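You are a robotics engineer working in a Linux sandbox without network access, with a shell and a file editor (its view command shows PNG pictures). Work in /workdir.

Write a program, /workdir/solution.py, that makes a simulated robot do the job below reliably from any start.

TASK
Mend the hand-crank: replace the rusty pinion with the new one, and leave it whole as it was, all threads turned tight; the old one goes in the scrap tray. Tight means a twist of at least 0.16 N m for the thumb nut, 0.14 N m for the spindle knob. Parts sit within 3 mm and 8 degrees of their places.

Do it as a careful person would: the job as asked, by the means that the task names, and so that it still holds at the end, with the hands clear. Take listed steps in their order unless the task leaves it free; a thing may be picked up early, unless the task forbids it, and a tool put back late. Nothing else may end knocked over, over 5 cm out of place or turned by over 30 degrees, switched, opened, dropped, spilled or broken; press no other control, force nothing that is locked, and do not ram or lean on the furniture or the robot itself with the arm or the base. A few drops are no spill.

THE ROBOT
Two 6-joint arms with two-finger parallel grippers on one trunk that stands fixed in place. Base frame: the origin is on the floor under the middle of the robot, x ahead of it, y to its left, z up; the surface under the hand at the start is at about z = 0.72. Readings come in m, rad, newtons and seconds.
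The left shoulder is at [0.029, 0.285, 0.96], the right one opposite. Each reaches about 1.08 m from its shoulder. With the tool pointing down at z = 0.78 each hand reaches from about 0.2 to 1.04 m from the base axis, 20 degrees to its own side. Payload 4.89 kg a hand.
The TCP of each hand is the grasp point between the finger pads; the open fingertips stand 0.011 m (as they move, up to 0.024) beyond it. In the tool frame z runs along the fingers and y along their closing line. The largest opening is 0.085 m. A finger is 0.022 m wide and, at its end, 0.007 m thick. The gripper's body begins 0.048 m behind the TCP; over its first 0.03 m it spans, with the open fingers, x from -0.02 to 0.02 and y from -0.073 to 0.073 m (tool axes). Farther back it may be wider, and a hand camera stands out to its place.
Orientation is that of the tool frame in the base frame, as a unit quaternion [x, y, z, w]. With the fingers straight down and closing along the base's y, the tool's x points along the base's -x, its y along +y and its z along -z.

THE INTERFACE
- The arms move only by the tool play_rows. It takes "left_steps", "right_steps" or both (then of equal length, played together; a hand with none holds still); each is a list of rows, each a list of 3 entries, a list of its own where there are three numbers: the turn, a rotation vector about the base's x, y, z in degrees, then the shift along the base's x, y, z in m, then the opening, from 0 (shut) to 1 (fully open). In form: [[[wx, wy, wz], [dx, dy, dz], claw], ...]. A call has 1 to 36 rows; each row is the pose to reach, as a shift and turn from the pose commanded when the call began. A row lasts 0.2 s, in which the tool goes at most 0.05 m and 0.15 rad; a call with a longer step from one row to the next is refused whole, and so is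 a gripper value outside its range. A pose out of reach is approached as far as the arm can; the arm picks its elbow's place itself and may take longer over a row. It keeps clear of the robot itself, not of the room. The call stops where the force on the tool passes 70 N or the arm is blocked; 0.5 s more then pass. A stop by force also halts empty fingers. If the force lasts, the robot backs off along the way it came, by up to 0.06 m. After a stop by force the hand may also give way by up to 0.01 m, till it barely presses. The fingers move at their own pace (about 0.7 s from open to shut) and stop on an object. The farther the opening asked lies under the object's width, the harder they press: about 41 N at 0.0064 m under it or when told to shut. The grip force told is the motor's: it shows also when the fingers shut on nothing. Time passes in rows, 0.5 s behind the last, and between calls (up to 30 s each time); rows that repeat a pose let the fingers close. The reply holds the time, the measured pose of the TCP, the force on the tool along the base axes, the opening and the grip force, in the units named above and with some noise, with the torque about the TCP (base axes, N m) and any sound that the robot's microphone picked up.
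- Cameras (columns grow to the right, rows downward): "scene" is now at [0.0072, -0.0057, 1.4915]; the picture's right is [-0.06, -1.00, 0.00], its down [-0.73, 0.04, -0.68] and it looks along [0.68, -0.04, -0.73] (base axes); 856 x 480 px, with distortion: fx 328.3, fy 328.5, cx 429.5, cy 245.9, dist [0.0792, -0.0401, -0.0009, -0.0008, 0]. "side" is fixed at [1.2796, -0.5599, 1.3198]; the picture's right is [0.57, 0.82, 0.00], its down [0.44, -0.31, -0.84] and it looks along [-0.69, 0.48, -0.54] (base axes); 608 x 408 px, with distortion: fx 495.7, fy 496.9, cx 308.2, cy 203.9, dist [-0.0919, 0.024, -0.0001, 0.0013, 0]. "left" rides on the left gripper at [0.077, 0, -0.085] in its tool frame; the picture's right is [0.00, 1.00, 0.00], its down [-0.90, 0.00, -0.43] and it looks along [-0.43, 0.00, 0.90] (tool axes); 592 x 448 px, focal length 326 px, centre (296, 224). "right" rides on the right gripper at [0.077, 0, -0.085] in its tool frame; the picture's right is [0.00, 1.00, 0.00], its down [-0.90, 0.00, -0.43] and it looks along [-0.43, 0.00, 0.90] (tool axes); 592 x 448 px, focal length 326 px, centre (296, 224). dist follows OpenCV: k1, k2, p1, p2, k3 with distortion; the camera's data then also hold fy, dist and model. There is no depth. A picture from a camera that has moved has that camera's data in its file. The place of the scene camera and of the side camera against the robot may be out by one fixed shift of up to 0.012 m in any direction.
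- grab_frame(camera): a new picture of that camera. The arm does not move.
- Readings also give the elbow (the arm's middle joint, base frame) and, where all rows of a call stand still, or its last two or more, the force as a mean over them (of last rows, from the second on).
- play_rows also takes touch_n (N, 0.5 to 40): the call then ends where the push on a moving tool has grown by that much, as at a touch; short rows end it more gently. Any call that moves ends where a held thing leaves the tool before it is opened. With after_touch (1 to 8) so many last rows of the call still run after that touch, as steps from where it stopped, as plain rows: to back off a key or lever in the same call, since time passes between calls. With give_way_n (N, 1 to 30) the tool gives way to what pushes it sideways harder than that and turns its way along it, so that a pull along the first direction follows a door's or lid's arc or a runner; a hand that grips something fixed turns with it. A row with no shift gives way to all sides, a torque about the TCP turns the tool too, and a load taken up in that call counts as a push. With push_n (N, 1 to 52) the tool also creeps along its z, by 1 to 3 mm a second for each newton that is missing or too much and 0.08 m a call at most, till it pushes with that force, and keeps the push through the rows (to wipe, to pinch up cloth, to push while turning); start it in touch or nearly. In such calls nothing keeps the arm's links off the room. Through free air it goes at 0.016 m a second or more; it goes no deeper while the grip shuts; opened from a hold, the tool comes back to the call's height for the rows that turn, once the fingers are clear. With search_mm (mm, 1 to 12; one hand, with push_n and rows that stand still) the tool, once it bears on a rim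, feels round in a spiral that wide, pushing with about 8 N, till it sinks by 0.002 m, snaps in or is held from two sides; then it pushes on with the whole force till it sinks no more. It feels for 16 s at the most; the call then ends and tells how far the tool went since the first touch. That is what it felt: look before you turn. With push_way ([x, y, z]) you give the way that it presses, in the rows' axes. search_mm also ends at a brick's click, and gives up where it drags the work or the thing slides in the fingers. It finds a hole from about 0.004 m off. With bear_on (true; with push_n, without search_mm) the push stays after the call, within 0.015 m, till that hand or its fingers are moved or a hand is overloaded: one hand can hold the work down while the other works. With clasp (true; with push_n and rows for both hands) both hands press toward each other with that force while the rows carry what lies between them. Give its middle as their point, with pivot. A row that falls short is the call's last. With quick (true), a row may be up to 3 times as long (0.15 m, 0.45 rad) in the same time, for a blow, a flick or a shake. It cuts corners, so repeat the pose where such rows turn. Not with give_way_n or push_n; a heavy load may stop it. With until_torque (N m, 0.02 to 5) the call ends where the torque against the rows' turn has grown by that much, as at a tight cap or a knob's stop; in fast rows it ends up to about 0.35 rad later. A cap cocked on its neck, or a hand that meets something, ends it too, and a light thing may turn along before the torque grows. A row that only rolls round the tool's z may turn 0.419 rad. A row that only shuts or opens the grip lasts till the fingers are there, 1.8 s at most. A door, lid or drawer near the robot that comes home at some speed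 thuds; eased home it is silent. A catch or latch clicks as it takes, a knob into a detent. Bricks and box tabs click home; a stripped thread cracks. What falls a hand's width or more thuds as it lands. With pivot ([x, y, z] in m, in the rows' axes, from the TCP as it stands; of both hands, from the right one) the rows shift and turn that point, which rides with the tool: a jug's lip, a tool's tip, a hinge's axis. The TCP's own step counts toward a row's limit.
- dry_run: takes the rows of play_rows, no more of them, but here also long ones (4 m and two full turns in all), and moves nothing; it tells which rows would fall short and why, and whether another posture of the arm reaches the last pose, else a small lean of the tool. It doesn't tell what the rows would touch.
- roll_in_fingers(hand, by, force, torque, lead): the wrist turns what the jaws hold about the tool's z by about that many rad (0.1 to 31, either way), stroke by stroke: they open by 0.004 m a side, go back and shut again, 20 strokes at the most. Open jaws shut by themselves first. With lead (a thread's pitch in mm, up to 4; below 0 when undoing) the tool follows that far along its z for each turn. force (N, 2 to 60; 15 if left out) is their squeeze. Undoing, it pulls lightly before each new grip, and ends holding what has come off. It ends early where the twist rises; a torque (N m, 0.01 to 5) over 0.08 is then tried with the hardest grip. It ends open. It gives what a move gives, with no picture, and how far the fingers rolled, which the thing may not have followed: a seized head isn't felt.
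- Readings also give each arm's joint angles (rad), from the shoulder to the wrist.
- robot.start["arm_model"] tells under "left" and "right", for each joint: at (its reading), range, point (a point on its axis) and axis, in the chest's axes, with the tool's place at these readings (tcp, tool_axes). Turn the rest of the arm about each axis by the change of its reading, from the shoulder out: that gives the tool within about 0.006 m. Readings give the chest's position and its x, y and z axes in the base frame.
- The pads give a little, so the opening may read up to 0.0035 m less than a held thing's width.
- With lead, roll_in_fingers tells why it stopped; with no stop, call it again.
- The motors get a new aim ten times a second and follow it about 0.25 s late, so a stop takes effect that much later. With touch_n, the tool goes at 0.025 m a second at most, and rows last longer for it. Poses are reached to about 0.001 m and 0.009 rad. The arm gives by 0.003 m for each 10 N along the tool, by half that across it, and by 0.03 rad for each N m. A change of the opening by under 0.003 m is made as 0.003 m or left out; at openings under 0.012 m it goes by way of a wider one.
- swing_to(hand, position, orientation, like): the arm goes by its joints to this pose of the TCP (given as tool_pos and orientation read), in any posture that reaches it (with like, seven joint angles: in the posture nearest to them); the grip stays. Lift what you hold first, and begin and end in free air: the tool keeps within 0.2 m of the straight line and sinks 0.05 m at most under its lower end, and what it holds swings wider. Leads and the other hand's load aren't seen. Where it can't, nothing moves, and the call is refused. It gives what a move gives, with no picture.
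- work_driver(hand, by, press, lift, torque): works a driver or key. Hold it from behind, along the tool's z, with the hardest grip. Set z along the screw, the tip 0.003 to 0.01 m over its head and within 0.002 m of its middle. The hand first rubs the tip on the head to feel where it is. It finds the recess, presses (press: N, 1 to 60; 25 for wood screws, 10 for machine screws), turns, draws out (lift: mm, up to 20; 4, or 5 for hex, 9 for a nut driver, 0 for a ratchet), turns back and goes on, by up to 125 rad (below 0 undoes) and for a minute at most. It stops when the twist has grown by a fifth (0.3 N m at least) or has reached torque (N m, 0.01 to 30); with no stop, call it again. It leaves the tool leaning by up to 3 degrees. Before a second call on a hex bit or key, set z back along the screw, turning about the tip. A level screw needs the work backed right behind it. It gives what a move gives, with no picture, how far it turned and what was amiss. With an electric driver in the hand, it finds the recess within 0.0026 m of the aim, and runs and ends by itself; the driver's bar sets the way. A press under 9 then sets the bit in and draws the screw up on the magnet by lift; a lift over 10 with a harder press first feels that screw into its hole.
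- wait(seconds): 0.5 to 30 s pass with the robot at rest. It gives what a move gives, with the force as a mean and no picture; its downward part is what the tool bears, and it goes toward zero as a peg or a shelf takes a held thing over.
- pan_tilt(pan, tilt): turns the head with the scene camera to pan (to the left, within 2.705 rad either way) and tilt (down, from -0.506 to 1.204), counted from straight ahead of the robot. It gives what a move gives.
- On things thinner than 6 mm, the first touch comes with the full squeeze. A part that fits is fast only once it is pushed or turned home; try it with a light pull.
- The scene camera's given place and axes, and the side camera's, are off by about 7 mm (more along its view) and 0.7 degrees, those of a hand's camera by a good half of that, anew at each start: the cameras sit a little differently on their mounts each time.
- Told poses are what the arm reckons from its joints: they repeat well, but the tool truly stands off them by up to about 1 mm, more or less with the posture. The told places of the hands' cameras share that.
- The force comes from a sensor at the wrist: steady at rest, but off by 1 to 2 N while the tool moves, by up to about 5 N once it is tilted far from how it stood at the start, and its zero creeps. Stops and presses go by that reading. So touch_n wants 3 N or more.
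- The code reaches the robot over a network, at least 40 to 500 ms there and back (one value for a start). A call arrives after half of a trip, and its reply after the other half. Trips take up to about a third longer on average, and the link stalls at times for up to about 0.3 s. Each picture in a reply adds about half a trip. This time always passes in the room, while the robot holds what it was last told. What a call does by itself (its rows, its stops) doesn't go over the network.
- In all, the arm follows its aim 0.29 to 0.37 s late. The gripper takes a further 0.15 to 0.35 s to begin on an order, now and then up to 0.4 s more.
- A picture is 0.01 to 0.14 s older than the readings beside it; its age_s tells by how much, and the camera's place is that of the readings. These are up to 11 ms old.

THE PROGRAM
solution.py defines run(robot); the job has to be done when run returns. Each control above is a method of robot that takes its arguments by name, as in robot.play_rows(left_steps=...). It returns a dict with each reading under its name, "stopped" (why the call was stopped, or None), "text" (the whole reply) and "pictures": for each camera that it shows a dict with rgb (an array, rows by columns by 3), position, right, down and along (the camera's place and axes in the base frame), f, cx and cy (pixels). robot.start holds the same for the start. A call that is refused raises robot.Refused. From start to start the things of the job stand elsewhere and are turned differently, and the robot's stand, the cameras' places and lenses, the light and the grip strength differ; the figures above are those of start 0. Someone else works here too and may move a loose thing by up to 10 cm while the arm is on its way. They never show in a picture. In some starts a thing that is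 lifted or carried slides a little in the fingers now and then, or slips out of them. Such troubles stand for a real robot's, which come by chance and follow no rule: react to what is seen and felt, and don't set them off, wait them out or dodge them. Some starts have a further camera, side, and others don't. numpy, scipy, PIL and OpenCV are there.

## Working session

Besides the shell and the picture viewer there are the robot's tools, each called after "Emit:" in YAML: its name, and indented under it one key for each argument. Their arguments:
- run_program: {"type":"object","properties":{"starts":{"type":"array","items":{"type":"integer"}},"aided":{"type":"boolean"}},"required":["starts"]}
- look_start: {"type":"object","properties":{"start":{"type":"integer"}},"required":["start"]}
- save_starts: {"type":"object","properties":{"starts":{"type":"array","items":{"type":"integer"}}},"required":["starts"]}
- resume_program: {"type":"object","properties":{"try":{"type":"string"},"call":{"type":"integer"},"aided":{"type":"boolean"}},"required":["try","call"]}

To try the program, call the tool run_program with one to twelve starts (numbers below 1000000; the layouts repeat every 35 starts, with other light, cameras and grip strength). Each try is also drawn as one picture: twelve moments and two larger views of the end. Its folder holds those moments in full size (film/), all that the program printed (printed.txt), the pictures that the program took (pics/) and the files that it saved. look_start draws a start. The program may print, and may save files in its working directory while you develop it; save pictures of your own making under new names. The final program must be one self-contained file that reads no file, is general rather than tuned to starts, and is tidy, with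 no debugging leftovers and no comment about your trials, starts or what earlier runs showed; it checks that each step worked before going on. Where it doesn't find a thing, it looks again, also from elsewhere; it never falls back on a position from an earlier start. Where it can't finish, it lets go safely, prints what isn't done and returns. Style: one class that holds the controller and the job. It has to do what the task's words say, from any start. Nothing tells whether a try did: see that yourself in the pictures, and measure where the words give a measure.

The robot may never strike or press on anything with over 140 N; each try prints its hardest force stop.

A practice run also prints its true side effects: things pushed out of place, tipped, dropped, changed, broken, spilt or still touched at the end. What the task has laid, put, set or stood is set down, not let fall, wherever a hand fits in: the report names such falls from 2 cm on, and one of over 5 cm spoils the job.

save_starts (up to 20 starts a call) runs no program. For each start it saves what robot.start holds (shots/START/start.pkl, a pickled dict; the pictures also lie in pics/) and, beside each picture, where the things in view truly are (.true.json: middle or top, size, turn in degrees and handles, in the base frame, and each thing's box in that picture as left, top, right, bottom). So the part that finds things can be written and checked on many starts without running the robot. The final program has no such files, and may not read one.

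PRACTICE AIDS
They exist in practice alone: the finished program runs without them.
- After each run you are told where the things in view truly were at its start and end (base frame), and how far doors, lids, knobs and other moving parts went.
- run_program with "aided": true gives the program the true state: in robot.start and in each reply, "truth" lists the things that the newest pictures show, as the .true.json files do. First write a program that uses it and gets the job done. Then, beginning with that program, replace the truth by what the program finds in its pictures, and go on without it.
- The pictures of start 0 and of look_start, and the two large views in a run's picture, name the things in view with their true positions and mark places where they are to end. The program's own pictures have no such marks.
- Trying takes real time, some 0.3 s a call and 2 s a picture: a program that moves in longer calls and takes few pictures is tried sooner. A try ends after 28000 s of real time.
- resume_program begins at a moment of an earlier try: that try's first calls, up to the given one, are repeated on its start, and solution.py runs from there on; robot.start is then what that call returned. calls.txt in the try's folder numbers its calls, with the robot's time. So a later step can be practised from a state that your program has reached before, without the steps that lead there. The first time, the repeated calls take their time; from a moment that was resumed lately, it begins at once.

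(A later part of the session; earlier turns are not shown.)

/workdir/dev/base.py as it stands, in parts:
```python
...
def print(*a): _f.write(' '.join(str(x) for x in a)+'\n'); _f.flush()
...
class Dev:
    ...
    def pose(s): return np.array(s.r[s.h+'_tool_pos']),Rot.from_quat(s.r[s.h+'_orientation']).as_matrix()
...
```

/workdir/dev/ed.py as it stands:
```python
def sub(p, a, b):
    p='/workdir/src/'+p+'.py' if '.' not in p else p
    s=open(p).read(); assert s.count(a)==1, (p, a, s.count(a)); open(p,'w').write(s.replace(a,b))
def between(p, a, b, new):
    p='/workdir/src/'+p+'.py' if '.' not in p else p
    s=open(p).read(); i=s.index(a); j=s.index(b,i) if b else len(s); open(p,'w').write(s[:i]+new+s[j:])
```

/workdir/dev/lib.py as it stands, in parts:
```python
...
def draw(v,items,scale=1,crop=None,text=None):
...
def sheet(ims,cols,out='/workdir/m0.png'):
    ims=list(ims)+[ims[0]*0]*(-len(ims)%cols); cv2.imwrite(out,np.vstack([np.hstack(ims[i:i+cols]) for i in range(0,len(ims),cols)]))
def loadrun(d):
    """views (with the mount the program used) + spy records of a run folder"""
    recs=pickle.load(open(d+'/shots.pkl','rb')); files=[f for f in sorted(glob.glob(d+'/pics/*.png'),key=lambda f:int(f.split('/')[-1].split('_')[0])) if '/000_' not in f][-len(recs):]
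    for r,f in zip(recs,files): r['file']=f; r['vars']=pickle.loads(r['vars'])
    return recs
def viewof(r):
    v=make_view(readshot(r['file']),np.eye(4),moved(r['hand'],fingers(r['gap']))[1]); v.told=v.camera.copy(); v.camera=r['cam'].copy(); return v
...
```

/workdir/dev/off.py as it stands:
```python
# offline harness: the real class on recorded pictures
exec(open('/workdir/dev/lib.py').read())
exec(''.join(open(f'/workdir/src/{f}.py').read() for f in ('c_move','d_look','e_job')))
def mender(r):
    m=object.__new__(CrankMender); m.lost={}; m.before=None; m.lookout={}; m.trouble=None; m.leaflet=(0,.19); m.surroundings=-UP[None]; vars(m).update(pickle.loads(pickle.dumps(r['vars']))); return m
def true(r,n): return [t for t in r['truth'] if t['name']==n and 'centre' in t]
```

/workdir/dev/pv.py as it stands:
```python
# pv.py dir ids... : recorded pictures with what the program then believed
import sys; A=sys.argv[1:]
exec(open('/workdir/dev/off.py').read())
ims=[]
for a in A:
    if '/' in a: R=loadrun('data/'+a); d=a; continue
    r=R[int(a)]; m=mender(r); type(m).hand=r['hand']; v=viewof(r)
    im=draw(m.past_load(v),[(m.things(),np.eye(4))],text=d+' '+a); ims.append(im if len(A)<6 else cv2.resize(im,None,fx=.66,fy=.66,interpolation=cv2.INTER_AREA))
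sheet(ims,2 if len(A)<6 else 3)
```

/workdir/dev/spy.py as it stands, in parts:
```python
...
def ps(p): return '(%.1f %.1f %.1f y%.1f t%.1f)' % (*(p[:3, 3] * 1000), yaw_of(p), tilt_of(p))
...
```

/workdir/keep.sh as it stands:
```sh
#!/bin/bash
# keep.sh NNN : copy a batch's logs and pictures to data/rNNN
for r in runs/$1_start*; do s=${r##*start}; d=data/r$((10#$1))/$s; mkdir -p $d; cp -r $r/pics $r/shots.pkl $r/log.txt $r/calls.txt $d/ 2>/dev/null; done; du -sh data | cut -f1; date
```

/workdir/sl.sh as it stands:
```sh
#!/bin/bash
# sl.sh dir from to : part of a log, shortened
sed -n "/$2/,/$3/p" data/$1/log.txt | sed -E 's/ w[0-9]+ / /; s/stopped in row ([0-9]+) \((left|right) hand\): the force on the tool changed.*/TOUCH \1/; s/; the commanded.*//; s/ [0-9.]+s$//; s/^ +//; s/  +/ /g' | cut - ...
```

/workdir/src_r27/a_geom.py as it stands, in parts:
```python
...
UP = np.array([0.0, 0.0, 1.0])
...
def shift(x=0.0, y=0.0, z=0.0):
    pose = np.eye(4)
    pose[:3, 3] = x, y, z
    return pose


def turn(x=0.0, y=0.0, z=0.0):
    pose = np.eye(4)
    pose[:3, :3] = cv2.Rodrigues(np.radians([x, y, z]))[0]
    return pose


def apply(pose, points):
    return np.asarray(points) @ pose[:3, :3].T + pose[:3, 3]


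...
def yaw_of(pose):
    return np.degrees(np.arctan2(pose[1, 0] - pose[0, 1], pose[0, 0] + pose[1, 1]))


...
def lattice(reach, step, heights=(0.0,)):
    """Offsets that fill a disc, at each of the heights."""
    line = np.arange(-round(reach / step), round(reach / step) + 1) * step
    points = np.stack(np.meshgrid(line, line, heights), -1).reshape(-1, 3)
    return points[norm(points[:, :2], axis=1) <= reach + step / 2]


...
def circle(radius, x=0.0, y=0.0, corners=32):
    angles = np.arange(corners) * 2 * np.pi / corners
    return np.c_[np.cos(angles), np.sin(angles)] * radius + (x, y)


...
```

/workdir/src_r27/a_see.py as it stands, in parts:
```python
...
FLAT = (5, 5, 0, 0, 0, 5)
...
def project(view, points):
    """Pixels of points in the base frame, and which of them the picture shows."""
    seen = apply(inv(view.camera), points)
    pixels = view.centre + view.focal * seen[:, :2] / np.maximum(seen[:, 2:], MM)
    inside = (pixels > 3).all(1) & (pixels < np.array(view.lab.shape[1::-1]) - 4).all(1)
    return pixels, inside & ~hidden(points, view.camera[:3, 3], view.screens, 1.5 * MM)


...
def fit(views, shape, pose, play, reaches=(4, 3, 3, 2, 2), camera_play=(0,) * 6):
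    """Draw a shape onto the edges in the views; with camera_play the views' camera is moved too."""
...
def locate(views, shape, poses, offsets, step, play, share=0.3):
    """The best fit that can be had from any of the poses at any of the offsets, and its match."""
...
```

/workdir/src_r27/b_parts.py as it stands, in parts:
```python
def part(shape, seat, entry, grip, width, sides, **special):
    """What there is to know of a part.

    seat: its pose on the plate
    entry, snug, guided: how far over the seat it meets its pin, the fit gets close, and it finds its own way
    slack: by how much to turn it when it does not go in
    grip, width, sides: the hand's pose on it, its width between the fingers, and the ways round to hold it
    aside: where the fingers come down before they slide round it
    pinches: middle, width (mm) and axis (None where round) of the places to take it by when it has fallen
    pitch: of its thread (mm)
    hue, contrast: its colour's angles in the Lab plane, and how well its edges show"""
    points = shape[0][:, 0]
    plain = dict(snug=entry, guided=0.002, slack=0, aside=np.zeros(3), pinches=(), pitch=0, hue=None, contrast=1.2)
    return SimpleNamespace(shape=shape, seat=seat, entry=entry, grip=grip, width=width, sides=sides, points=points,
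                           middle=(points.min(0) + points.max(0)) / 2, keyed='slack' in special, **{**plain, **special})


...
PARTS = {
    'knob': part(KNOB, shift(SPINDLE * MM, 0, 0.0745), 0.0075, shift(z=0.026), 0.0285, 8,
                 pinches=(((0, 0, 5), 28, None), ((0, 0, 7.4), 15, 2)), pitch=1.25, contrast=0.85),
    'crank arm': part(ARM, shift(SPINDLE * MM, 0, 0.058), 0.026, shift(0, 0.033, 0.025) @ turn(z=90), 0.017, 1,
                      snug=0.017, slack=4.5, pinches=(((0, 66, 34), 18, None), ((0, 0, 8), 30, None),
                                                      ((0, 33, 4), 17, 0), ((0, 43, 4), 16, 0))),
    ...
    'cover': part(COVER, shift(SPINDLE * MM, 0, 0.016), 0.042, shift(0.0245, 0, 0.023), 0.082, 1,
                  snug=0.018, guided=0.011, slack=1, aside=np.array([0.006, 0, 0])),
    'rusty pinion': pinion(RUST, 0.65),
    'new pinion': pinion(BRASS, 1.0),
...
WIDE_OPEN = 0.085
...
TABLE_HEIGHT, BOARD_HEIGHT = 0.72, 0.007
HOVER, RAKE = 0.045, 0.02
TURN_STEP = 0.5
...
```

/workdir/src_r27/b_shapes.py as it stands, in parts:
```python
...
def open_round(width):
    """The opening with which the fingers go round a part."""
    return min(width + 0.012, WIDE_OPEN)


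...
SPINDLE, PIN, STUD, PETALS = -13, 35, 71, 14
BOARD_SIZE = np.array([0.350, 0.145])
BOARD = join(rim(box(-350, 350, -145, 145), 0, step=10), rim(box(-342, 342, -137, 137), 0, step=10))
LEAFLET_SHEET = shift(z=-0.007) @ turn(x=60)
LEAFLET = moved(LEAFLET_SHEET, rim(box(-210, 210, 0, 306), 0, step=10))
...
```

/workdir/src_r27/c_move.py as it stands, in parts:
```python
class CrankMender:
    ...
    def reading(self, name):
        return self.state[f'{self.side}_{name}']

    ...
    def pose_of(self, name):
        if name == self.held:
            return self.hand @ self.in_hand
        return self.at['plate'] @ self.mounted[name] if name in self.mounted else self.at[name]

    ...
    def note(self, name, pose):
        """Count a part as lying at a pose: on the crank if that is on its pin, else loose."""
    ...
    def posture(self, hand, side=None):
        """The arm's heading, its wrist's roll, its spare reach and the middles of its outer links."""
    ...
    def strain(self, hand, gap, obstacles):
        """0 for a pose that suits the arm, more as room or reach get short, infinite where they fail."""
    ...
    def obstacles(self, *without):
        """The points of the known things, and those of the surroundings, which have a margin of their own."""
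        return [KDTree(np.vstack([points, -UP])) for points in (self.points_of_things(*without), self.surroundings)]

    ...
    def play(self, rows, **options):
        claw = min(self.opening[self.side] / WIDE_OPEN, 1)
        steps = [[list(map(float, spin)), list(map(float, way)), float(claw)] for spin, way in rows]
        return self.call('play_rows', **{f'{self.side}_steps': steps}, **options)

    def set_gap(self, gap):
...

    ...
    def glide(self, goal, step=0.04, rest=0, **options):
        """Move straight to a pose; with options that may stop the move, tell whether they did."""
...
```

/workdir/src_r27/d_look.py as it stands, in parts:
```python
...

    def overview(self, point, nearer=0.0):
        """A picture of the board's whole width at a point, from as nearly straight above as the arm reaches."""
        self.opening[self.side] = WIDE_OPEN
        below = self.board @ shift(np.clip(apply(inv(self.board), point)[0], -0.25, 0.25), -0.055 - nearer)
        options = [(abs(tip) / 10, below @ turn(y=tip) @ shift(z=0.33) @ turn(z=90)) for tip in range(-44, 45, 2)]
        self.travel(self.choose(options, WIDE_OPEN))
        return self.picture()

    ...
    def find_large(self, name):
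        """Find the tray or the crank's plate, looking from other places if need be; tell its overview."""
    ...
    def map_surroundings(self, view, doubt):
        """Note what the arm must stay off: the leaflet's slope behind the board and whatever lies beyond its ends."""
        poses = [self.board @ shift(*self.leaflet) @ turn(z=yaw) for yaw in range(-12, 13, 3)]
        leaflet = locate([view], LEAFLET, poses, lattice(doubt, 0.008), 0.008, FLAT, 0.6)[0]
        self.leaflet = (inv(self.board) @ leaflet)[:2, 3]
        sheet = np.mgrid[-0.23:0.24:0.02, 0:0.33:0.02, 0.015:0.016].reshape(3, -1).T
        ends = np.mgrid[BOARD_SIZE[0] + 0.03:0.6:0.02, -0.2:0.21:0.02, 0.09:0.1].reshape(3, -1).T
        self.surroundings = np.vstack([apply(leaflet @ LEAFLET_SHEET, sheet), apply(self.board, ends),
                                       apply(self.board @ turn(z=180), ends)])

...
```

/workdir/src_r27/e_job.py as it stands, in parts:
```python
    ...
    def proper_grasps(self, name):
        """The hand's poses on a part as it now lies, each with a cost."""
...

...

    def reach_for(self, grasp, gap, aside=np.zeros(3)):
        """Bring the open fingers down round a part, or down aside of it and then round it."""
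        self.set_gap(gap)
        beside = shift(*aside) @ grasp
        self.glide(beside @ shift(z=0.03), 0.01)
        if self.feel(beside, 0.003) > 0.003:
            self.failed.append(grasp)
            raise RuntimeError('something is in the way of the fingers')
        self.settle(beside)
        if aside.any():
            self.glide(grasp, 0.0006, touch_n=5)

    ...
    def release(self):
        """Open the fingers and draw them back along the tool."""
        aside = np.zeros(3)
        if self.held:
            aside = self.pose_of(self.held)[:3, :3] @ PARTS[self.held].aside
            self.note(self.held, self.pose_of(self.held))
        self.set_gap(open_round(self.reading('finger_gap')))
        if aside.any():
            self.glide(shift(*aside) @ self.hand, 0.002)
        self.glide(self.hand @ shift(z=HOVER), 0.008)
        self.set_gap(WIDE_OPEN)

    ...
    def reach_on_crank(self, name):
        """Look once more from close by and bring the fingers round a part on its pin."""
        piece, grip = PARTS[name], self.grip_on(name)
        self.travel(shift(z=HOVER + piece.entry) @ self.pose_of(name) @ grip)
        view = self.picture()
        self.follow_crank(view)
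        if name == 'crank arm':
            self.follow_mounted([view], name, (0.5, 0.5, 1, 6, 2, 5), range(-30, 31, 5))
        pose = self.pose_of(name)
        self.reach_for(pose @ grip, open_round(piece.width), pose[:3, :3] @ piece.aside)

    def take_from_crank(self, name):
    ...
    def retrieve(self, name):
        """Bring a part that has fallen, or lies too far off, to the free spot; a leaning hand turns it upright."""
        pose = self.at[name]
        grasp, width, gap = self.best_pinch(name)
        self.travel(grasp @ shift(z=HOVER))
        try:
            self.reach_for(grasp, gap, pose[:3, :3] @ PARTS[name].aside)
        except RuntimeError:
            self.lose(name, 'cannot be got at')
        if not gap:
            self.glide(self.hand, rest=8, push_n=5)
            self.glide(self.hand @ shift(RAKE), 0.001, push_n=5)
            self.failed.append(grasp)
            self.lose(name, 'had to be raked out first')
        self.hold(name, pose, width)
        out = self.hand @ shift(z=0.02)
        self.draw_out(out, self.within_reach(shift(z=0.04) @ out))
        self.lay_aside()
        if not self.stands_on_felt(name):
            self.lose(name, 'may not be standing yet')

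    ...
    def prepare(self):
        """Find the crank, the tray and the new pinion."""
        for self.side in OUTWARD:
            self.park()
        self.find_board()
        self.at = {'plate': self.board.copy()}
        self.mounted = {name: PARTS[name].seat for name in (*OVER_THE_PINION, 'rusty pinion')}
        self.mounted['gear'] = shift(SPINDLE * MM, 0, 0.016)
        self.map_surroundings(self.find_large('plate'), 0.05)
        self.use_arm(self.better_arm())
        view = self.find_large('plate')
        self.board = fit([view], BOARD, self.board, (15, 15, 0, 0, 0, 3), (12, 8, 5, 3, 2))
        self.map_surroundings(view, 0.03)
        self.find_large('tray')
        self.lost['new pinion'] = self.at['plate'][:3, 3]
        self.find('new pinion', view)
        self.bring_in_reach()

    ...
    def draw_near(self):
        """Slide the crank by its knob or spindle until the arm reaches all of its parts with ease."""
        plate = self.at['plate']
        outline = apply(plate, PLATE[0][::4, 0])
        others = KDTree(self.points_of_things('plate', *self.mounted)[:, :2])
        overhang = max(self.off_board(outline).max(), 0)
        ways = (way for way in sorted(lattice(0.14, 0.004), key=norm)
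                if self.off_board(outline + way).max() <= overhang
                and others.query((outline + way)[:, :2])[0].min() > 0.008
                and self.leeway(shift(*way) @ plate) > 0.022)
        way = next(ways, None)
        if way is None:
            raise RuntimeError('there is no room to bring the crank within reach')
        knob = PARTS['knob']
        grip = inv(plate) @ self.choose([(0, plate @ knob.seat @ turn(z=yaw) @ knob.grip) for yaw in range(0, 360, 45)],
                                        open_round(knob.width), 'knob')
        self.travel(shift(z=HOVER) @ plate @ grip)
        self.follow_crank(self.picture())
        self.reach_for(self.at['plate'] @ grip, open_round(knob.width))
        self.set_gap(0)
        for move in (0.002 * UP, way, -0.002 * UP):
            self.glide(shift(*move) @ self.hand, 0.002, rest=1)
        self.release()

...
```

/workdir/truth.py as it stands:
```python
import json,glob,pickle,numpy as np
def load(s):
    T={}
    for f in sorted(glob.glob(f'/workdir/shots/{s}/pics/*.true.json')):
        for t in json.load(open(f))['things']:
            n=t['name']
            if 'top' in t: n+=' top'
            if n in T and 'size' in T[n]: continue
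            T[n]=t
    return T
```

```bash
cd /workdir && ./keep.sh 027; ./sl.sh r27/109 "STEP take_off cover" "STEP scrap" 150; ./sl.sh r27/109 "STEP put_on cover" "t1215" 150 | head -70
```

```text
4.9G
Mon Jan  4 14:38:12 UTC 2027
STEP take_off cover
t872 travel<overview (875.6 -241.9 818.5 y-3.4 t0.1) F[0.8, 0.2, -0.1] g85.2/0 
t875 travel<overview (844.9 -115.2 1048.8 y-3.7 t13.8) F[1.1, -0.6, -0.3] g85.2/0 
PIC 29 overview 
locate spot plate (825.8 -31.1 728.6 y-99.3 t0.0) q=0.82 d 
locate spot plate (825.8 -31.1 728.6 y-99.3 t0.0) q=0.82 d (0.3 0.3 0.0 y0.1 t0.0)
t882 travel<reach_on_crank (823.7 -42.3 855.1 y-99.2 t0.2) F[0.9, 0.0, 0.3] g85.2/0 
PIC 30 reach_on_crank 
locate follow_crank (825.7 -31.1 728.6 y-99.3 t0.0) q=0.85 d (0.1 -0.1 0.0 y-0.0 t0.0)
t885 set_gap<reach_for (823.7 -42.3 854.9 y-99.1 t0.2) F[1.0, -0.1, -0.2] g85.2/0 
t887 reach_for<reach_on_crank (823.0 -48.4 797.8 y-99.1 t0.2) F[1.4, 0.1, 0.0] g85.2/0 
t890 feel<reach_for (823.1 -48.3 768.1 y-99.1 t0.2) F[1.3, -0.5, -0.4] g85.2/0 
t893 settle<reach_for (822.8 -48.1 767.0 y-99.1 t0.2) F[1.6, -0.3, 0.1] g85.2/0 
t896 reach_for<reach_on_crank (823.8 -42.5 768.0 y-99.1 t0.2) F[0.8, 0.0, 0.1] g85.2/0 
t898 set_gap<hold (823.8 -42.5 768.2 y-99.1 t0.2) F[0.8, 0.0, 0.1] g80.8/34 
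t900 take_from_crank<take_off (824.0 -42.2 768.9 y-99.1 t0.3) F[0.7, -1.2, -1.7] g80.8/35 
t903 draw_out<take_from_crank (824.0 -42.4 815.8 y-99.1 t0.2) F[0.9, 0.5, -2.0] g80.8/34 
t906 travel<set_down (823.5 -42.4 847.7 y-99.1 t0.2) F[0.9, -0.1, -2.2] g78.9/34 
t907 travel<set_down (823.6 -42.5 852.1 y-99.1 t0.2) F[1.0, -0.2, -1.8] g78.9/34 
t910 travel<set_down (929.9 -189.3 852.3 y-93.8 t0.1) F[1.3, 0.2, -1.0] g78.9/34 
t912 travel<set_down (929.8 -190.2 773.8 y-93.3 t0.0) F[0.6, 0.1, -1.8] g78.9/34 
t918 feel<set_down (930.0 -190.0 752.8 y-93.3 t0.1) F[1.3, 0.2, 0.0] g78.9/34 TOUCH 22
t919 set_gap<release (930.0 -190.0 752.8 y-93.3 t0.1) F[1.5, 0.3, 0.2] g85.2/0 
t921 release<set_down (930.2 -196.0 753.0 y-93.3 t0.1) F[0.9, 0.1, -0.4] g85.2/0 
t923 release<set_down (929.9 -195.9 797.6 y-93.3 t0.1) F[1.6, -0.4, -0.7] g85.2/0 
t924 set_gap<release (930.0 -195.9 797.7 y-93.3 t0.1) F[1.6, -0.4, -0.6] g85.2/0 
PIC 31 follow_loose 
locate follow_loose COVER (932.0 -161.5 728.6 y-93.3 t0.0) q=0.88 d (-4.0 0.2 0.0 y0.2 t0.0)
STEP scrap rusty pinion
STEP put_on cover
t1082 travel<overview (820.0 -65.5 847.2 y87.2 t0.3) F[0.9, -0.5, -0.5] g85.2/0 
t1086 travel<overview (844.4 -114.0 1048.8 y-3.6 t13.8) F[1.3, -0.2, -0.6] g85.2/0 
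PIC 43 overview 
locate spot plate (825.8 -30.9 728.6 y-99.2 t0.0) q=0.66 d 
locate spot plate (825.8 -30.9 728.6 y-99.2 t0.0) q=0.66 d (0.1 -0.0 0.0 y0.2 t0.0)
t1091 travel<look_round (832.0 -16.2 853.0 y18.2 t0.4) F[0.8, -0.1, -0.3] g85.2/0 
PIC 44 look_round 
locate follow_crank (826.1 -30.8 728.6 y-99.3 t0.0) q=0.68 d (-0.1 0.3 0.0 y-0.1 t0.0)
locate follow_mounted gear (828.2 -17.6 744.6 y-99.0 t0.0) q=0.60 d (-0.1 -0.0 0.0 y0.1 t0.0)
t1098 travel<pick_up (930.0 -186.1 836.0 y-93.2 t0.3) F[0.6, 0.9, -0.4] g85.2/0 
t1099 travel<pick_up (931.7 -185.8 797.2 y-93.2 t0.3) F[1.1, 0.5, 0.5] g85.2/0 
PIC 45 follow_loose 
locate follow_loose COVER (932.9 -158.7 728.6 y-93.6 t0.0) q=0.03 d (-2.9 0.7 0.0 y-0.3 t0.0)
TROUBLE the cover is not where it was
t1102 set_gap<release (931.7 -186.0 796.4 y-93.2 t0.3) F[0.8, 0.0, -0.2] g85.2/0 
t1104 release<let_go (931.3 -186.1 841.1 y-93.2 t0.3) F[1.0, 0.6, -0.9] g85.2/0 
t1105 set_gap<release (931.3 -186.0 841.3 y-93.2 t0.3) F[1.0, 0.0, -0.3] g85.2/0 
t1109 travel<overview (844.4 -114.4 1049.1 y-3.6 t14.2) F[0.8, 0.1, -0.7] g85.2/0 
PIC 46 overview 
locate spot plate (825.9 -30.8 728.6 y-99.3 t0.0) q=0.66 d 
locate spot plate (825.9 -30.8 728.6 y-99.3 t0.0) q=0.66 d (-0.1 -0.2 0.0 y0.0 t0.0)
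t1116 travel<look_round (933.4 -266.7 862.4 y102.3 t0.3) F[0.7, 0.3, -0.4] g85.2/0 
PIC 47 look_round 
t1122 travel<look_round (914.4 -253.0 862.0 y2.2 t0.3) F[0.8, 0.2, -0.2] g85.2/0 
PIC 48 look_round 
t1127 travel<look_round (911.7 -237.8 862.1 y-97.5 t0.2) F[0.6, -0.7, -0.6] g85.2/0 
PIC 49 look_round 
locate inspect COVER (955.6 -250.1 728.8 y-90.9 t0.1) q=0.89
t1136 travel<overview (843.9 -115.4 1049.3 y-3.7 t14.3) F[1.1, -0.6, -0.5] g85.2/0 
PIC 50 overview 
locate spot plate (825.5 -31.1 728.6 y-99.3 t0.0) q=0.66 d 
locate spot plate (825.5 -31.1 728.6 y-99.3 t0.0) q=0.66 d (0.4 -0.3 0.0 y-0.0 t0.0)
t1141 travel<look_round (851.2 -8.9 853.8 y18.8 t0.4) F[0.7, 0.5, -0.2] g85.2/0 
PIC 51 look_round 
locate follow_crank (826.0 -30.8 728.6 y-99.4 t0.0) q=0.64 d (-0.3 0.4 0.0 y-0.1 t0.0)
locate follow_mounted gear (828.2 -17.7 744.6 y-99.1 t0.0) q=0.57 d (0.1 0.1 0.0 y-0.2 t0.0)
TROUBLE the hand has no room or reach there
t1144 set_gap<release (851.2 -9.1 853.5 y18.6 t0.6) F[0.5, 0.5, -0.3] g85.2/0 
t1146 release<let_go (851.4 -9.3 898.3 y18.6 t0.6) F[1.4, 0.1, -0.1] g85.2/0 
t1148 set_gap<release (851.4 -9.3 898.2 y18.6 t0.6) F[1.3, 0.1, -0.3] g85.2/0 
t1149 park<use_arm (850.5 -9.5 962.7 y18.6 t0.6) F[0.9, -0.1, -0.5] g85.2/0 
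t1153 park<use_arm (450.1 -479.2 1119.0 y0.5 t0.2) F[0.7, 0.1, -0.9] g85.2/0 
t1158 travel<overview (859.2 110.4 1025.5 y-3.5 t26.0) F[-1.4, -0.1, -0.5] g85.2/0 
PIC 52 overview 
locate spot plate (788.1 -207.4 728.6 y-96.4 t0.0) q=0.19 d 
locate spot plate (826.9 -26.4 728.6 y-99.8 t0.0) q=0.65 d (-4.5 0.1 0.0 y-0.5 t0.0)
t1166 travel<look_round (815.9 -13.1 889.0 y128.4 t0.3) F[-1.4, -0.6, 1.5] g85.2/0 
PIC 53 look_round 
t1172 travel<look_round (819.0 -4.4 887.4 y53.7 t0.3) F[-1.4, -1.0, 0.2] g85.2/0 
PIC 54 look_round 
t1176 travel<look_round (792.7 -37.4 886.0 y17.9 t22.1) F[-1.5, -0.7, 0.3] g85.2/0 
PIC 55 look_round 
t1181 travel<look_round (789.6 -11.8 955.5 y-21.6 t0.2) F[-0.7, -0.1, 0.7] g85.2/0 
PIC 56 look_round 
t1186 travel<look_round (809.3 3.9 885.5 y-61.4 t22.0) F[-1.8, -0.6, 0.6] g85.2/0 
PIC 57 look_round 
t1192 travel<look_round (810.3 -29.0 888.6 y-172.0 t0.1) F[-1.4, -0.2, 0.8] g85.2/0 
PIC 58 look_round 
t1197 travel<look_round (806.1 -36.6 888.4 y-96.5 t0.2) F[-1.1, -0.9, 1.9] g85.2/0 
PIC 59 look_round 
locate calibrate (822.6 -31.0 729.3 y-99.7 t0.5) q=0.69 d 
locate calibrate (824.4 -28.0 729.5 y-99.7 t0.3) q=0.66 d 
locate calibrate (825.4 -28.1 729.6 y-99.6 t0.4) q=0.67 d 
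locate calibrate (828.5 -29.1 728.2 y-99.8 t0.3) q=0.66 d 
locate calibrate (827.9 -29.8 730.2 y-99.6 t0.5) q=0.62 d 
locate calibrate (824.4 -33.3 729.4 y-99.6 t0.5) q=0.69 d 
locate calibrate (828.1 -32.9 729.4 y-99.7 t0.3) q=0.67 d 
t1204 travel<overview (858.0 98.9 1028.1 y-3.4 t24.1) F[-1.9, -0.5, -0.4] g85.2/0 
PIC 60 overview 
```

```bash
cd /workdir && python3 dev/pv.py r27/109 43 50 r27/110 36 40; cat > /tmp/a.py <<'E'
exec(open('/workdir/dev/off.py').read())
R=loadrun('data/r27/109'); m=mender(R[51]); type(m).hand=R[51]['hand']
ob=m.obstacles('cover')
for c,h in m.proper_grasps('cover'):
    a=m.posture(h); print(ps(h),a.spare,a.roll,m.strain(h,.085,ob), m.strain(h,.085,[ob[0],KDTree([-UP])]), m.strain(h,.085,[KDTree([-UP]),ob[1]]))
    print(np.round(a.links,3), ob[1].query(a.links)[0], m.surroundings[ob[1].query(a.links)[1]])
print(ps(m.board))
E
python3 /tmp/a.py
```

```text
(955.2 -274.7 751.8 y89.1 t0.1) 0.019710874732242756 88.43053053581014 inf 0.4103878267770327 inf
[[ 0.955 -0.275  0.994]
 [ 0.855 -0.276  0.994]
 [ 0.855 -0.315  0.994]
 [ 0.856 -0.353  0.994]
 [ 0.856 -0.392  0.994]
 [ 0.857 -0.43   0.994]
 [ 0.777 -0.411  0.99 ]
 [ 0.697 -0.412  0.987]] [0.16133691 0.20933379 0.19111319 0.17927829 0.17509228 0.17502358
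 0.17174709 0.16855352] [[ 1.09663528 -0.2948881   0.91963556]
 [ 0.84205469 -0.39025797  0.81860997]
 [ 0.84205469 -0.39025797  0.81860997]
 [ 0.86201493 -0.39151857  0.81860997]
 [ 0.86201493 -0.39151857  0.81860997]
 [ 0.85949373 -0.43143903  0.81860997]
 [ 0.7809134  -0.40643641  0.81860997]
 [ 0.69981187 -0.42135424  0.81860997]]
(955.2 -274.7 751.8 y-90.9 t0.1) 0.019710874732242756 -91.56946946418986 inf 0.4156193916576656 inf
[[ 0.955 -0.275  0.994]
 [ 0.855 -0.276  0.994]
 [ 0.855 -0.315  0.994]
 [ 0.856 -0.353  0.994]
 [ 0.856 -0.392  0.994]
 [ 0.857 -0.43   0.994]
 [ 0.777 -0.411  0.99 ]
 [ 0.697 -0.412  0.987]] [0.16133691 0.20933379 0.19111319 0.17927829 0.17509228 0.17502358
 0.17174709 0.16855352] [[ 1.09663528 -0.2948881   0.91963556]
 [ 0.84205469 -0.39025797  0.81860997]
 [ 0.84205469 -0.39025797  0.81860997]
 [ 0.86201493 -0.39151857  0.81860997]
 [ 0.86201493 -0.39151857  0.81860997]
 [ 0.85949373 -0.43143903  0.81860997]
 [ 0.7809134  -0.40643641  0.81860997]
 [ 0.69981187 -0.42135424  0.81860997]]
(905.9 -13.5 728.6 y-93.6 t0.0)
```

View /workdir/m0.png

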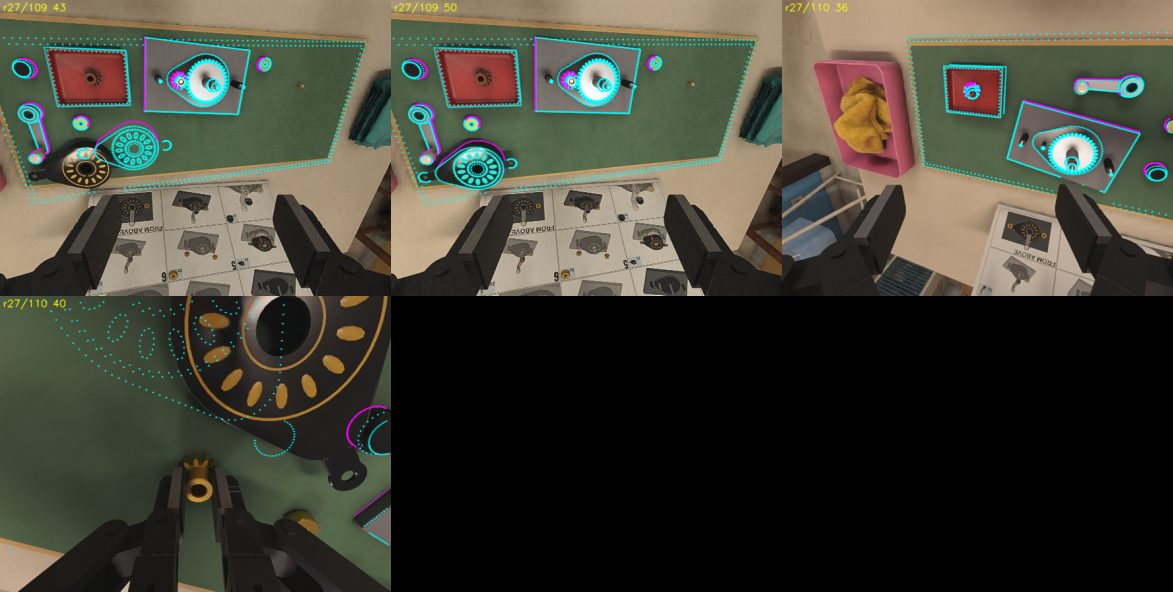

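```bash
cd /workdir && grep "find_board\|map_surr" data/r27/109/log.txt | cut -c1-110; python3 - <<'E'
import truth
T=truth.load(4); print({k:(v.get('centre'),v.get('yaw'),v.get('size')) for k,v in T.items() if 'board' in k or 'leaf' in k})
E
cat > /tmp/a.py <<'E'
exec(open('/workdir/dev/off.py').read())
R=loadrun('data/r27/109'); m=mender(R[51]); type(m).hand=R[51]['hand']
ob=m.obstacles('cover')
h=m.proper_grasps('cover')[1][1]
for p in [(0,.0465,-.006),(0,.0485,.011),(0,.0545,.044),(0,0,.088)]:
    q=apply(h,p); d,i=ob[1].query(q); print(q,d,m.surroundings[i])
ims=[]
for k in (2,3,50,47):
    v=viewof(R[k]); im=draw(v,[(BOARD,m.board)]); 
    for q in project(v,m.surroundings)[0]: cv2.circle(im,tuple(np.clip(q,-999,999).astype(int)),1,(0,0,255),-1)
    ims.append(im)
sheet(ims,2)
E
python3 /tmp/a.py
```

```text
  t8 w10 find_board<prepare (450.6 -478.9 1119.1 y0.0 t0.0) F[0.3, 0.0, -0.6] g85.2/0 
   PIC 0 find_board 
    locate find_board BOARD (908.0 -2.9 731.6 y-95.5 t0.4) q=0.88 d  0.4s
    locate map_surroundings LEAFLET (1058.3 -54.3 727.0 y-95.9 t0.0) q=0.61 d  0.1s
    locate map_surroundings LEAFLET (1035.3 -26.9 727.0 y-94.4 t0.0) q=0.16 d (-25.1 -25.6 0.0 y1.1 t0.0) 0.0s
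    locate map_surroundings LEAFLET (1023.9 -56.1 728.6 y-95.9 t0.0) q=0.19 d (23.3 -8.5 0.0 y-2.3 t0.0) 0.0s
{}
[ 1.00171654 -0.27535707  0.74587956] 0.010278948782652517 [ 0.99717012 -0.28455942  0.74643048]
[ 1.0036846  -0.27540047  0.76288323] 0.01078912001755328 [ 1.00711664 -0.28559229  0.76375099]
[ 1.00962236 -0.27551659  0.79589429] 0.01967882525681442 [ 1.01912889 -0.26673212  0.7810715 ]
[ 0.95504655 -0.2747304   0.83979319] 0.0840230418181357 [ 1.02700967 -0.28765802  0.798392  ]
```

View /workdir/m0.png

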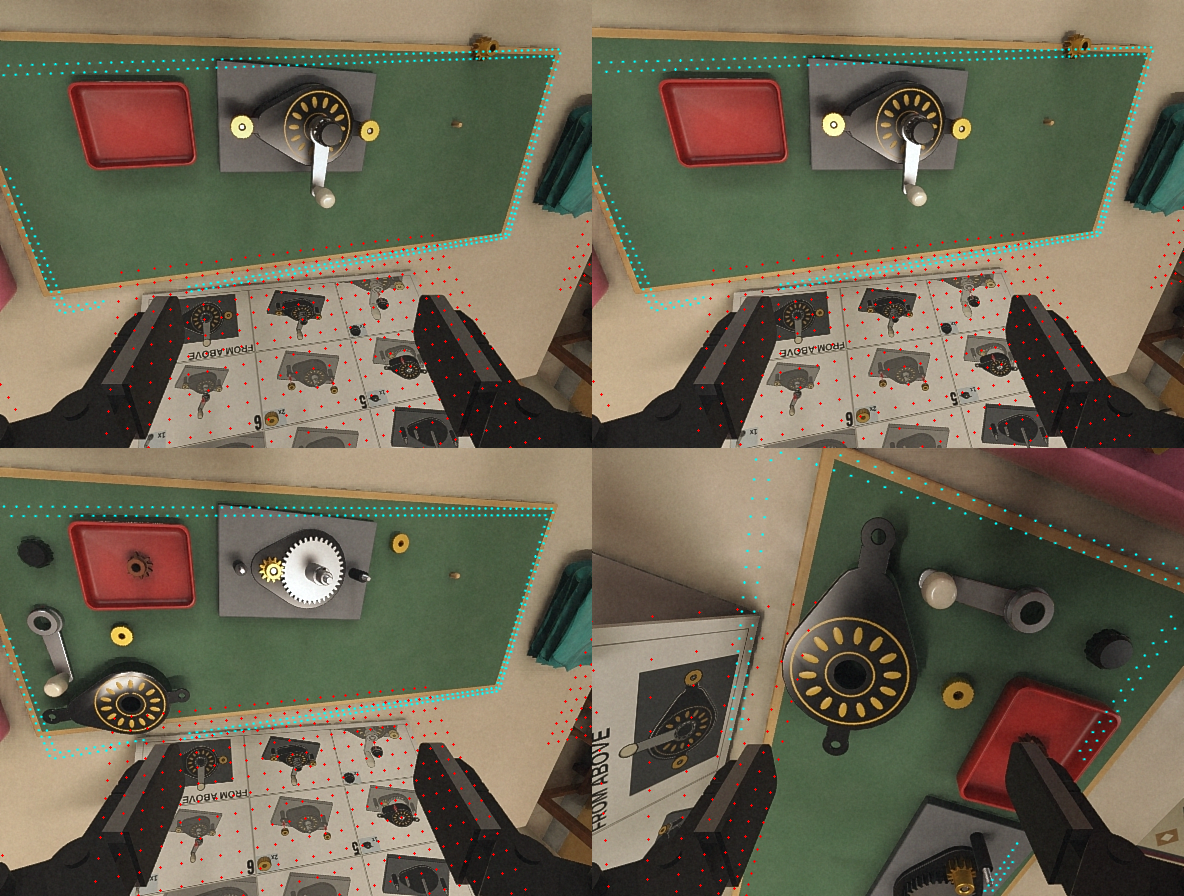

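```bash
cd /workdir && grep -c "" /dev/null; grep "TROUBLE.*not where it was" data/r1[7-9]/*/log.txt data/r2[0234567]/*/log.txt | sed 's/data.//; s/.log.txt:TROUBLE the//; s/ is not where it was//' | sort | uniq -c | awk '{printf "%s %s %s %s| ",$2,$3,$4,$1}'; echo
cat > dev/t_board.py <<'E'
exec(open('/workdir/dev/off.py').read())
LF={};BD={}
for d in glob.glob('data/r*/*'):
    if not os.path.exists(d+'/shots.pkl'): continue
    for x in pickle.load(open(d+'/shots.pkl','rb'))[:12]:
        for t in true(x,'crank leaflet'): LF[int(d.split('/')[-1])%35]=t
        for t in true(x,'green felt board'): BD[int(d.split('/')[-1])%35]=t
for s in range(35):
    T=truth.load(s)
    if 'crank leaflet' in T: LF[s]=T['crank leaflet']
    if 'green felt board' in T: BD[s]=T['green felt board']
pickle.dump((LF,BD),open('data/lfbd.pkl','wb'))
for s in range(35):
    if s in LF and s in BD:
        b=shift(*BD[s]['centre'][:2])@turn(z=BD[s]['yaw']); l=shift(*LF[s]['centre'][:2])@turn(z=LF[s]['yaw'])@shift(y=-.0965); r=inv(b)@l
        print(s,np.round(r[:2,3]*1000),round(yaw_of(r)),round((apply(r,[(-.21,0,0),(.21,0,0)])[:,1].min()-.145)*1000),end=' | ')
    else: print(s,'?',end=' | ')
E
sed -i '1i import os' dev/t_board.py; python3 dev/t_board.py
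```

```text
0
r20/15 rear nut 1| r22/58 rusty pinion 1| r22/61 rear nut 1| r23/58 front nut 1| r24/41 cover  1| r24/46 knob  6| r25/72 cover  1| r25/88 crank arm 1| r26/38 knob  1| r26/52 knob  1| r26/54 knob  1| r27/109 cover  1| r27/110 cover  1| 
0 [ 10. 183.] -1 35 | 1 [-16. 190.] 5 27 | 2 [ 65. 196.] 1 47 | 3 [-41. 194.] 6 27 | 4 [ 29. 176.] -4 16 | 5 [-61. 201.] 0 56 | 6 [ 11. 179.] 2 27 | 7 [-18. 190.] -3 34 | 8 [ 97. 203.] -4 43 | 9 [ 54. 191.] -4 31 | 10 [-47. 181.] 4 22 | 11 [ 94. 181.] 1 32 | 12 [ 78. 194.] 2 41 | 13 [ 19. 176.] 2 24 | 14 [-28. 204.] 4 44 | 15 [ 43. 180.] -2 27 | 16 [-38. 186.] 5 23 | 17 [-15. 188.] -5 24 | 18 [ 64. 188.] 4 28 | 19 [ 54. 171.] 2 18 | 20 [-11. 188.] -2 36 | 21 [-51. 176.] 3 20 | 22 [ 33. 174.] 0 29 | 23 [ 31. 187.] -1 38 | 24 [-28. 174.] 3 18 | 25 [-10. 201.] -2 48 | 26 [ 74. 194.] 5 31 | 27 [-29. 206.] -11 21 | 28 [ 17. 186.] -1 37 | 29 [ 40. 189.] -3 33 | 30 [ 27. 185.] -2 33 | 31 [-51. 183.] -4 24 | 32 [ 62. 192.] -6 25 | 33 [-61. 190.] -4 30 | 34 [-76. 200.] -3 44 | 
```

```bash
cd /workdir && cat > dev/t_board2.py <<'E'
import os
exec(open('/workdir/dev/off.py').read())
LF,BD=pickle.load(open('data/lfbd.pkl','rb'))
rows=[]
for d in sorted(glob.glob('data/r2[2-7]/*')):
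    if not os.path.exists(d+'/shots.pkl'): continue
    R=loadrun(d); s=int(d.split('/')[-1])%35
    if 'file' not in R[-1] or R[0]['by']!='find_board': continue
    ks=[k for k in range(1,25) if R[k]['by']=='overview' and R[k]['vars']['side'] in R[k]['vars']['mount']]
    k=ks[0]
    while np.allclose(R[k+1]['vars']['board'],R[k]['vars']['board']): k+=1
    b=shift(*BD[s]['centre'][:2],.727)@turn(z=BD[s]['yaw']); l=shift(*LF[s]['centre'][:2],.727)@turn(z=LF[s]['yaw'])@shift(y=-.0965)
    def err(m): e=inv(b)@m.board; f=inv(l)@m.board@shift(*m.leaflet); return [*e[:2,3]*1000,yaw_of(e),*f[:2,3]*1000]
    m=mender(R[k]); v=viewof(R[k]); old=err(mender(R[k+1])); first=err(mender(R[1])); m.leaflet=R[1]['vars']['leaflet']
    m.true_up_board(v)
    rows.append(first+old+err(m))
    if np.abs(rows[-1][10:12]).max()>5 or abs(rows[-1][12])>1 or abs(rows[-1][13])>25 or abs(rows[-1][14])>12: print(d,np.round(rows[-1]).astype(int))
rows=np.array(rows); np.set_printoptions(linewidth=200,suppress=True); print(len(rows)); print(np.round(rows.mean(0),1)); print(np.round(rows.std(0),1)); print(np.round(np.abs(rows).max(0),1))
E
python3 - <<'E'
exec(open('dev/ed.py').read())
sub('e_job','''        self.board = fit([view], BOARD, self.board, (15, 15, 0, 0, 0, 3), (12, 8, 5, 3, 2))
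        self.map_surroundings(view, 0.03)
''','''        self.true_up_board(view)
''')
sub('d_look','''    def overview(''','''    def true_up_board(self, view):
        """Better the places of the board and of its surroundings from an overview."""
        poses = [self.board @ turn(z=yaw) for yaw in np.arange(-3, 3.1, 0.5)]
        self.board = locate([view], BOARD, poses, lattice(0.04, 0.003), 0.003, FLAT)[0]
        self.map_surroundings(view, 0.03)

    def overview(''')
sub('d_look','''        leaflet = locate([view], LEAFLET, poses, lattice(doubt, 0.008), 0.008, FLAT, 0.6)[0]
''','''        offsets = lattice(doubt, 0.008)
        offsets = offsets[offsets[:, 1] + self.leaflet[1] > BOARD_SIZE[1] + 0.022] @ self.board[:3, :3].T
        leaflet = locate([view], LEAFLET, poses, offsets, 0.008, FLAT, 0.6)[0]
''')
E
python3 dev/t_board2.py
```

```text
Traceback (most recent call last):
  File "/workdir/dev/t_board2.py", line 14, in <module>
    m=mender(R[k]); v=viewof(R[k]); old=err(mender(R[k+1])); first=err(mender(R[1])); m.leaflet=R[1]['vars']['leaflet']
                                                                                                ~~~~~~~~~~~~^^^^^^^^^^^
KeyError: 'leaflet'
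```

```bash
cd /workdir && sed -i "s/r2\[2-7\]/r2[3-9]/" dev/t_board2.py && python3 dev/t_board2.py
```

```text
data/r23/51 [ -4   7  -1   6  13   1  -1   0 -11 -45   1  -1   0 -32   5]
data/r25/68 [ 14   8   0  10  14   9   0  -1  32   4   1   0  -1  35 -14]
data/r26/38 [  1 -21  -1   6 -20  -2  -8   0  20  -4  -2   0   0   3 -29]
data/r26/68 [ 14   8   0  10  14   9   0  -1  27 -12   2   0  -1  36 -14]
data/r27/106 [ -3  17   1   6  18  -1   8   0  16 -51  -1   0   0 -27   4]
60
[  3.1   3.4  -0.1   7.5   7.4   3.1   1.5  -0.    4.9 -21.2   0.    0.   -0.1   1.5  -0.2]
[11.1 11.7  0.6 13.5 14.4  6.4  7.8  0.6 18.3 22.4  1.   0.7  0.4 11.4  5.6]
[35.2 31.1  1.7 40.6 46.7 25.7 28.7  2.4 58.5 64.4  2.6  1.8  0.9 36.5 28.8]
```

```bash
cd /workdir && python3 - <<'E'
exec(open('dev/ed.py').read())
sub('d_look','self.map_surroundings(view, 0.03)','self.map_surroundings(view, 0.016)')
sub('e_job',"self.map_surroundings(self.find_large('plate'), 0.05)","self.true_up_board(self.find_large('plate'))")
E
python3 dev/t_board2.py; cat > /tmp/a.py <<'E'
import os
exec(open('/workdir/dev/off.py').read())
LF,BD=pickle.load(open('data/lfbd.pkl','rb')); out=[]
for d in sorted(glob.glob('data/r*/*')):
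    if not os.path.exists(d+'/shots.pkl'): continue
    R=pickle.load(open(d+'/shots.pkl','rb')); s=int(d.split('/')[-1])%35
    l=shift(*LF[s]['centre'][:2],.727)@turn(z=LF[s]['yaw'])@shift(y=-.0965)
    T=KDTree(apply(l@LEAFLET_SHEET,np.mgrid[-.21:.211:.005,0:.307:.005,0:1].reshape(3,-1).T)); best=(9,)
    for k,r in enumerate(R):
        r['vars']=pickle.loads(r['vars']); m=mender(r); h=shift(z=-HOVER*(r['by']=='scrap'))@r['hand']
        dd=T.query(m.posture(h).links)[0]; best=min(best,(round(dd.min()*1000),d[5:],k,r['by'],int(dd.argmin())))
    out.append(best)
print(sorted(out)[:16])
E
python3 /tmp/a.py
```

```text
data/r24/68 [13  8  0 10 14  9  0 -1 30  3  1  0 -1 26  3]
data/r25/68 [14  8  0 10 14  9  0 -1 32  4  1  0 -1 27 -1]
data/r27/111 [  7  14   0  20  18  -2   7   0  59 -38  -3  -1   0  33   4]
60
[  3.1   3.4  -0.1   7.5   7.4   3.1   1.5  -0.    4.9 -21.2   0.    0.   -0.1   4.3   0.9]
[11.1 11.7  0.6 13.5 14.4  6.4  7.8  0.6 18.3 22.4  1.   0.7  0.4  9.6  3.4]
[35.2 31.1  1.7 40.6 46.7 25.7 28.7  2.4 58.5 64.4  2.6  1.8  0.9 33.5 10.3]
[(9,), (9,), (9,), (9,), (9,), (9,), (9,), (9,), (9,), (9,), (9,), (9,), (9,), (9,), (9,), (9,)]
```

```bash
cd /workdir && sed -i 's/best=(9,)/best=(9999,)/' /tmp/a.py && python3 /tmp/a.py
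```

```text
[(65, 'r22/58', 125, 'look_round', 1), (73, 'r21/5', 212, 'look_round', 7), (76, 'r27/107', 36, 'scrap', 5), (77, 'r23/37', 37, 'scrap', 5), (78, 'r25/72', 72, 'scrap', 5), (78, 'r26/50', 215, 'look_round', 6), (79, 'r20/15', 33, 'scrap', 7), (81, 'r22/45', 7, 'look_round', 7), (84, 'r23/47', 66, 'scrap', 7), (85, 'r27/110', 8, 'look_round', 7), (86, 'r18/5', 7, 'look_round', 7), (88, 'r20/5', 7, 'look_round', 7), (90, 'r21/10', 234, 'look_round', 5), (90, 'r22/62', 7, 'look_round', 7), (90, 'r24/40', 8, 'look_round', 7), (98, 'r18/23', 7, 'look_round', 5)]
```

```bash
cd /workdir && python3 - <<'E'
exec(open('dev/ed.py').read())
sub('b_parts','''                  snug=0.018, guided=0.011, slack=1, aside=np.array([0.006, 0, 0])),''','''                  snug=0.018, guided=0.011, slack=1,
                  pinches=[((x - SPINDLE, 0, 26.5), 19, 1) for x in (-STUD, STUD)]),''')
sub('b_parts','''    aside: where the fingers come down before they slide round it
''','')
sub('b_parts',''' aside=np.zeros(3),''','')
sub('b_parts','''HOVER, RAKE = 0.045, 0.02''','''HOVER, RAKE, SIDESTEP = 0.045, 0.02, 0.006''')
f='e_job'
between(f,'''    def reach_for(''','''        self.glide(beside @''','''    def sidestep(self, name, gap):
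        """The way to where a part is narrower, if it leaves the open fingers too little play."""
        return self.pose_of(name)[:3, 0] * SIDESTEP if name and gap == WIDE_OPEN else np.zeros(3)

    def reach_for(self, name, grasp, gap):
        """Bring the open fingers down round a part, or down aside of it and then round it."""
        self.set_gap(gap)
        aside = self.sidestep(name, gap)
        beside = shift(*aside) @ grasp
''')
sub(f,'''        aside = np.zeros(3)
        if self.held:
            aside = self.pose_of(self.held)[:3, :3] @ PARTS[self.held].aside
            self.note(self.held, self.pose_of(self.held))
        self.set_gap(open_round(self.reading('finger_gap')))
''','''        gap = open_round(self.reading('finger_gap'))
        aside = self.sidestep(self.held, gap)
        if self.held:
            self.note(self.held, self.pose_of(self.held))
        self.set_gap(gap)
''')
sub(f,'''        pose = self.pose_of(name)
        self.reach_for(pose @ grip, open_round(piece.width), pose[:3, :3] @ piece.aside)
''','''        self.reach_for(name, self.pose_of(name) @ grip, open_round(piece.width))
''')
sub(f,'''        self.reach_for(pose @ grip, open_round(piece.width), pose[:3, :3] @ piece.aside)
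''','''        self.reach_for(name, pose @ grip, open_round(piece.width))
''')
sub(f,'''self.reach_for(grasp, gap, pose[:3, :3] @ PARTS[name].aside)''','''self.reach_for(name, grasp, gap)''')
sub(f,'''self.reach_for(self.at['plate'] @ grip,''','''self.reach_for('knob', self.at['plate'] @ grip,''')
E
grep -n "aside" src/*.py | cut -c1-140; grep -h "release<" data/r27/*/log.txt | head -0; grep -B1 -h "set_gap<release.*g85" data/r2[37]/*/log.txt | grep -o " g7[0-9]\.\| g6[0-9]\.\| g8[0-3]\." | sort | uniq -c
```

```text
src/a_see.py:127:    aside = normals[:, None, ::-1] * (0.8, -0.8)
src/a_see.py:128:    colour = sum(sample(view.lab, lines + k * aside) for k in (-1, 0, 1)) / 3
src/d_look.py:15:            options = [(abs(aside) / 30 + back * 20 + over / 10 + higher * 20,
src/d_look.py:17:                        @ turn(z=yaw + aside) @ turn(y=-tip) @ shift(*apply(turn(y=-slant), distance * UP) - CAMERA))
src/d_look.py:19:                       for aside in (-20, 0, 20) for higher in (0, 0.04)]
src/e_job.py:26:            for frame, tip, aside, depth in product(frames, range(-50, 51, 10), (-9, -5, 0, 5, 9), (8, 3)):
src/e_job.py:27:                hand = frame @ turn(y=tip) @ shift(aside * MM, 0, tip_length(width) - depth * MM)
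src/e_job.py:31:                            + abs(aside + tip / 10) / 8 + (abs(aside) > 5) + (8 - depth) / 6)
src/e_job.py:69:        """Bring the open fingers down round a part, or down aside of it and then round it."""
src/e_job.py:71:        aside = self.sidestep(name, gap)
src/e_job.py:72:        beside = shift(*aside) @ grasp
src/e_job.py:78:        if aside.any():
src/e_job.py:93:        aside = self.sidestep(self.held, gap)
src/e_job.py:97:        if aside.any():
src/e_job.py:98:            self.glide(shift(*aside) @ self.hand, 0.002)
src/e_job.py:202:        self.lay_aside()
src/e_job.py:227:    def lay_aside(self):
src/e_job.py:399:            self.lay_aside()
src/e_job.py:410:            for aside, roll in product(range(-60, 61, 15) if tip else (0,), (0, 90, -90)):
src/e_job.py:411:                hand = turn(z=heading + aside) @ turn(y=-tip) @ turn(z=roll)
src/e_job.py:413:                cost = tip / 25 + abs(aside) / 200 + (tip > 20 and not roll)
src/e_job.py:482:                    self.lay_aside()
      1  g77.
      2  g78.
      6  g79.
     36  g80.
      2  g81.
```

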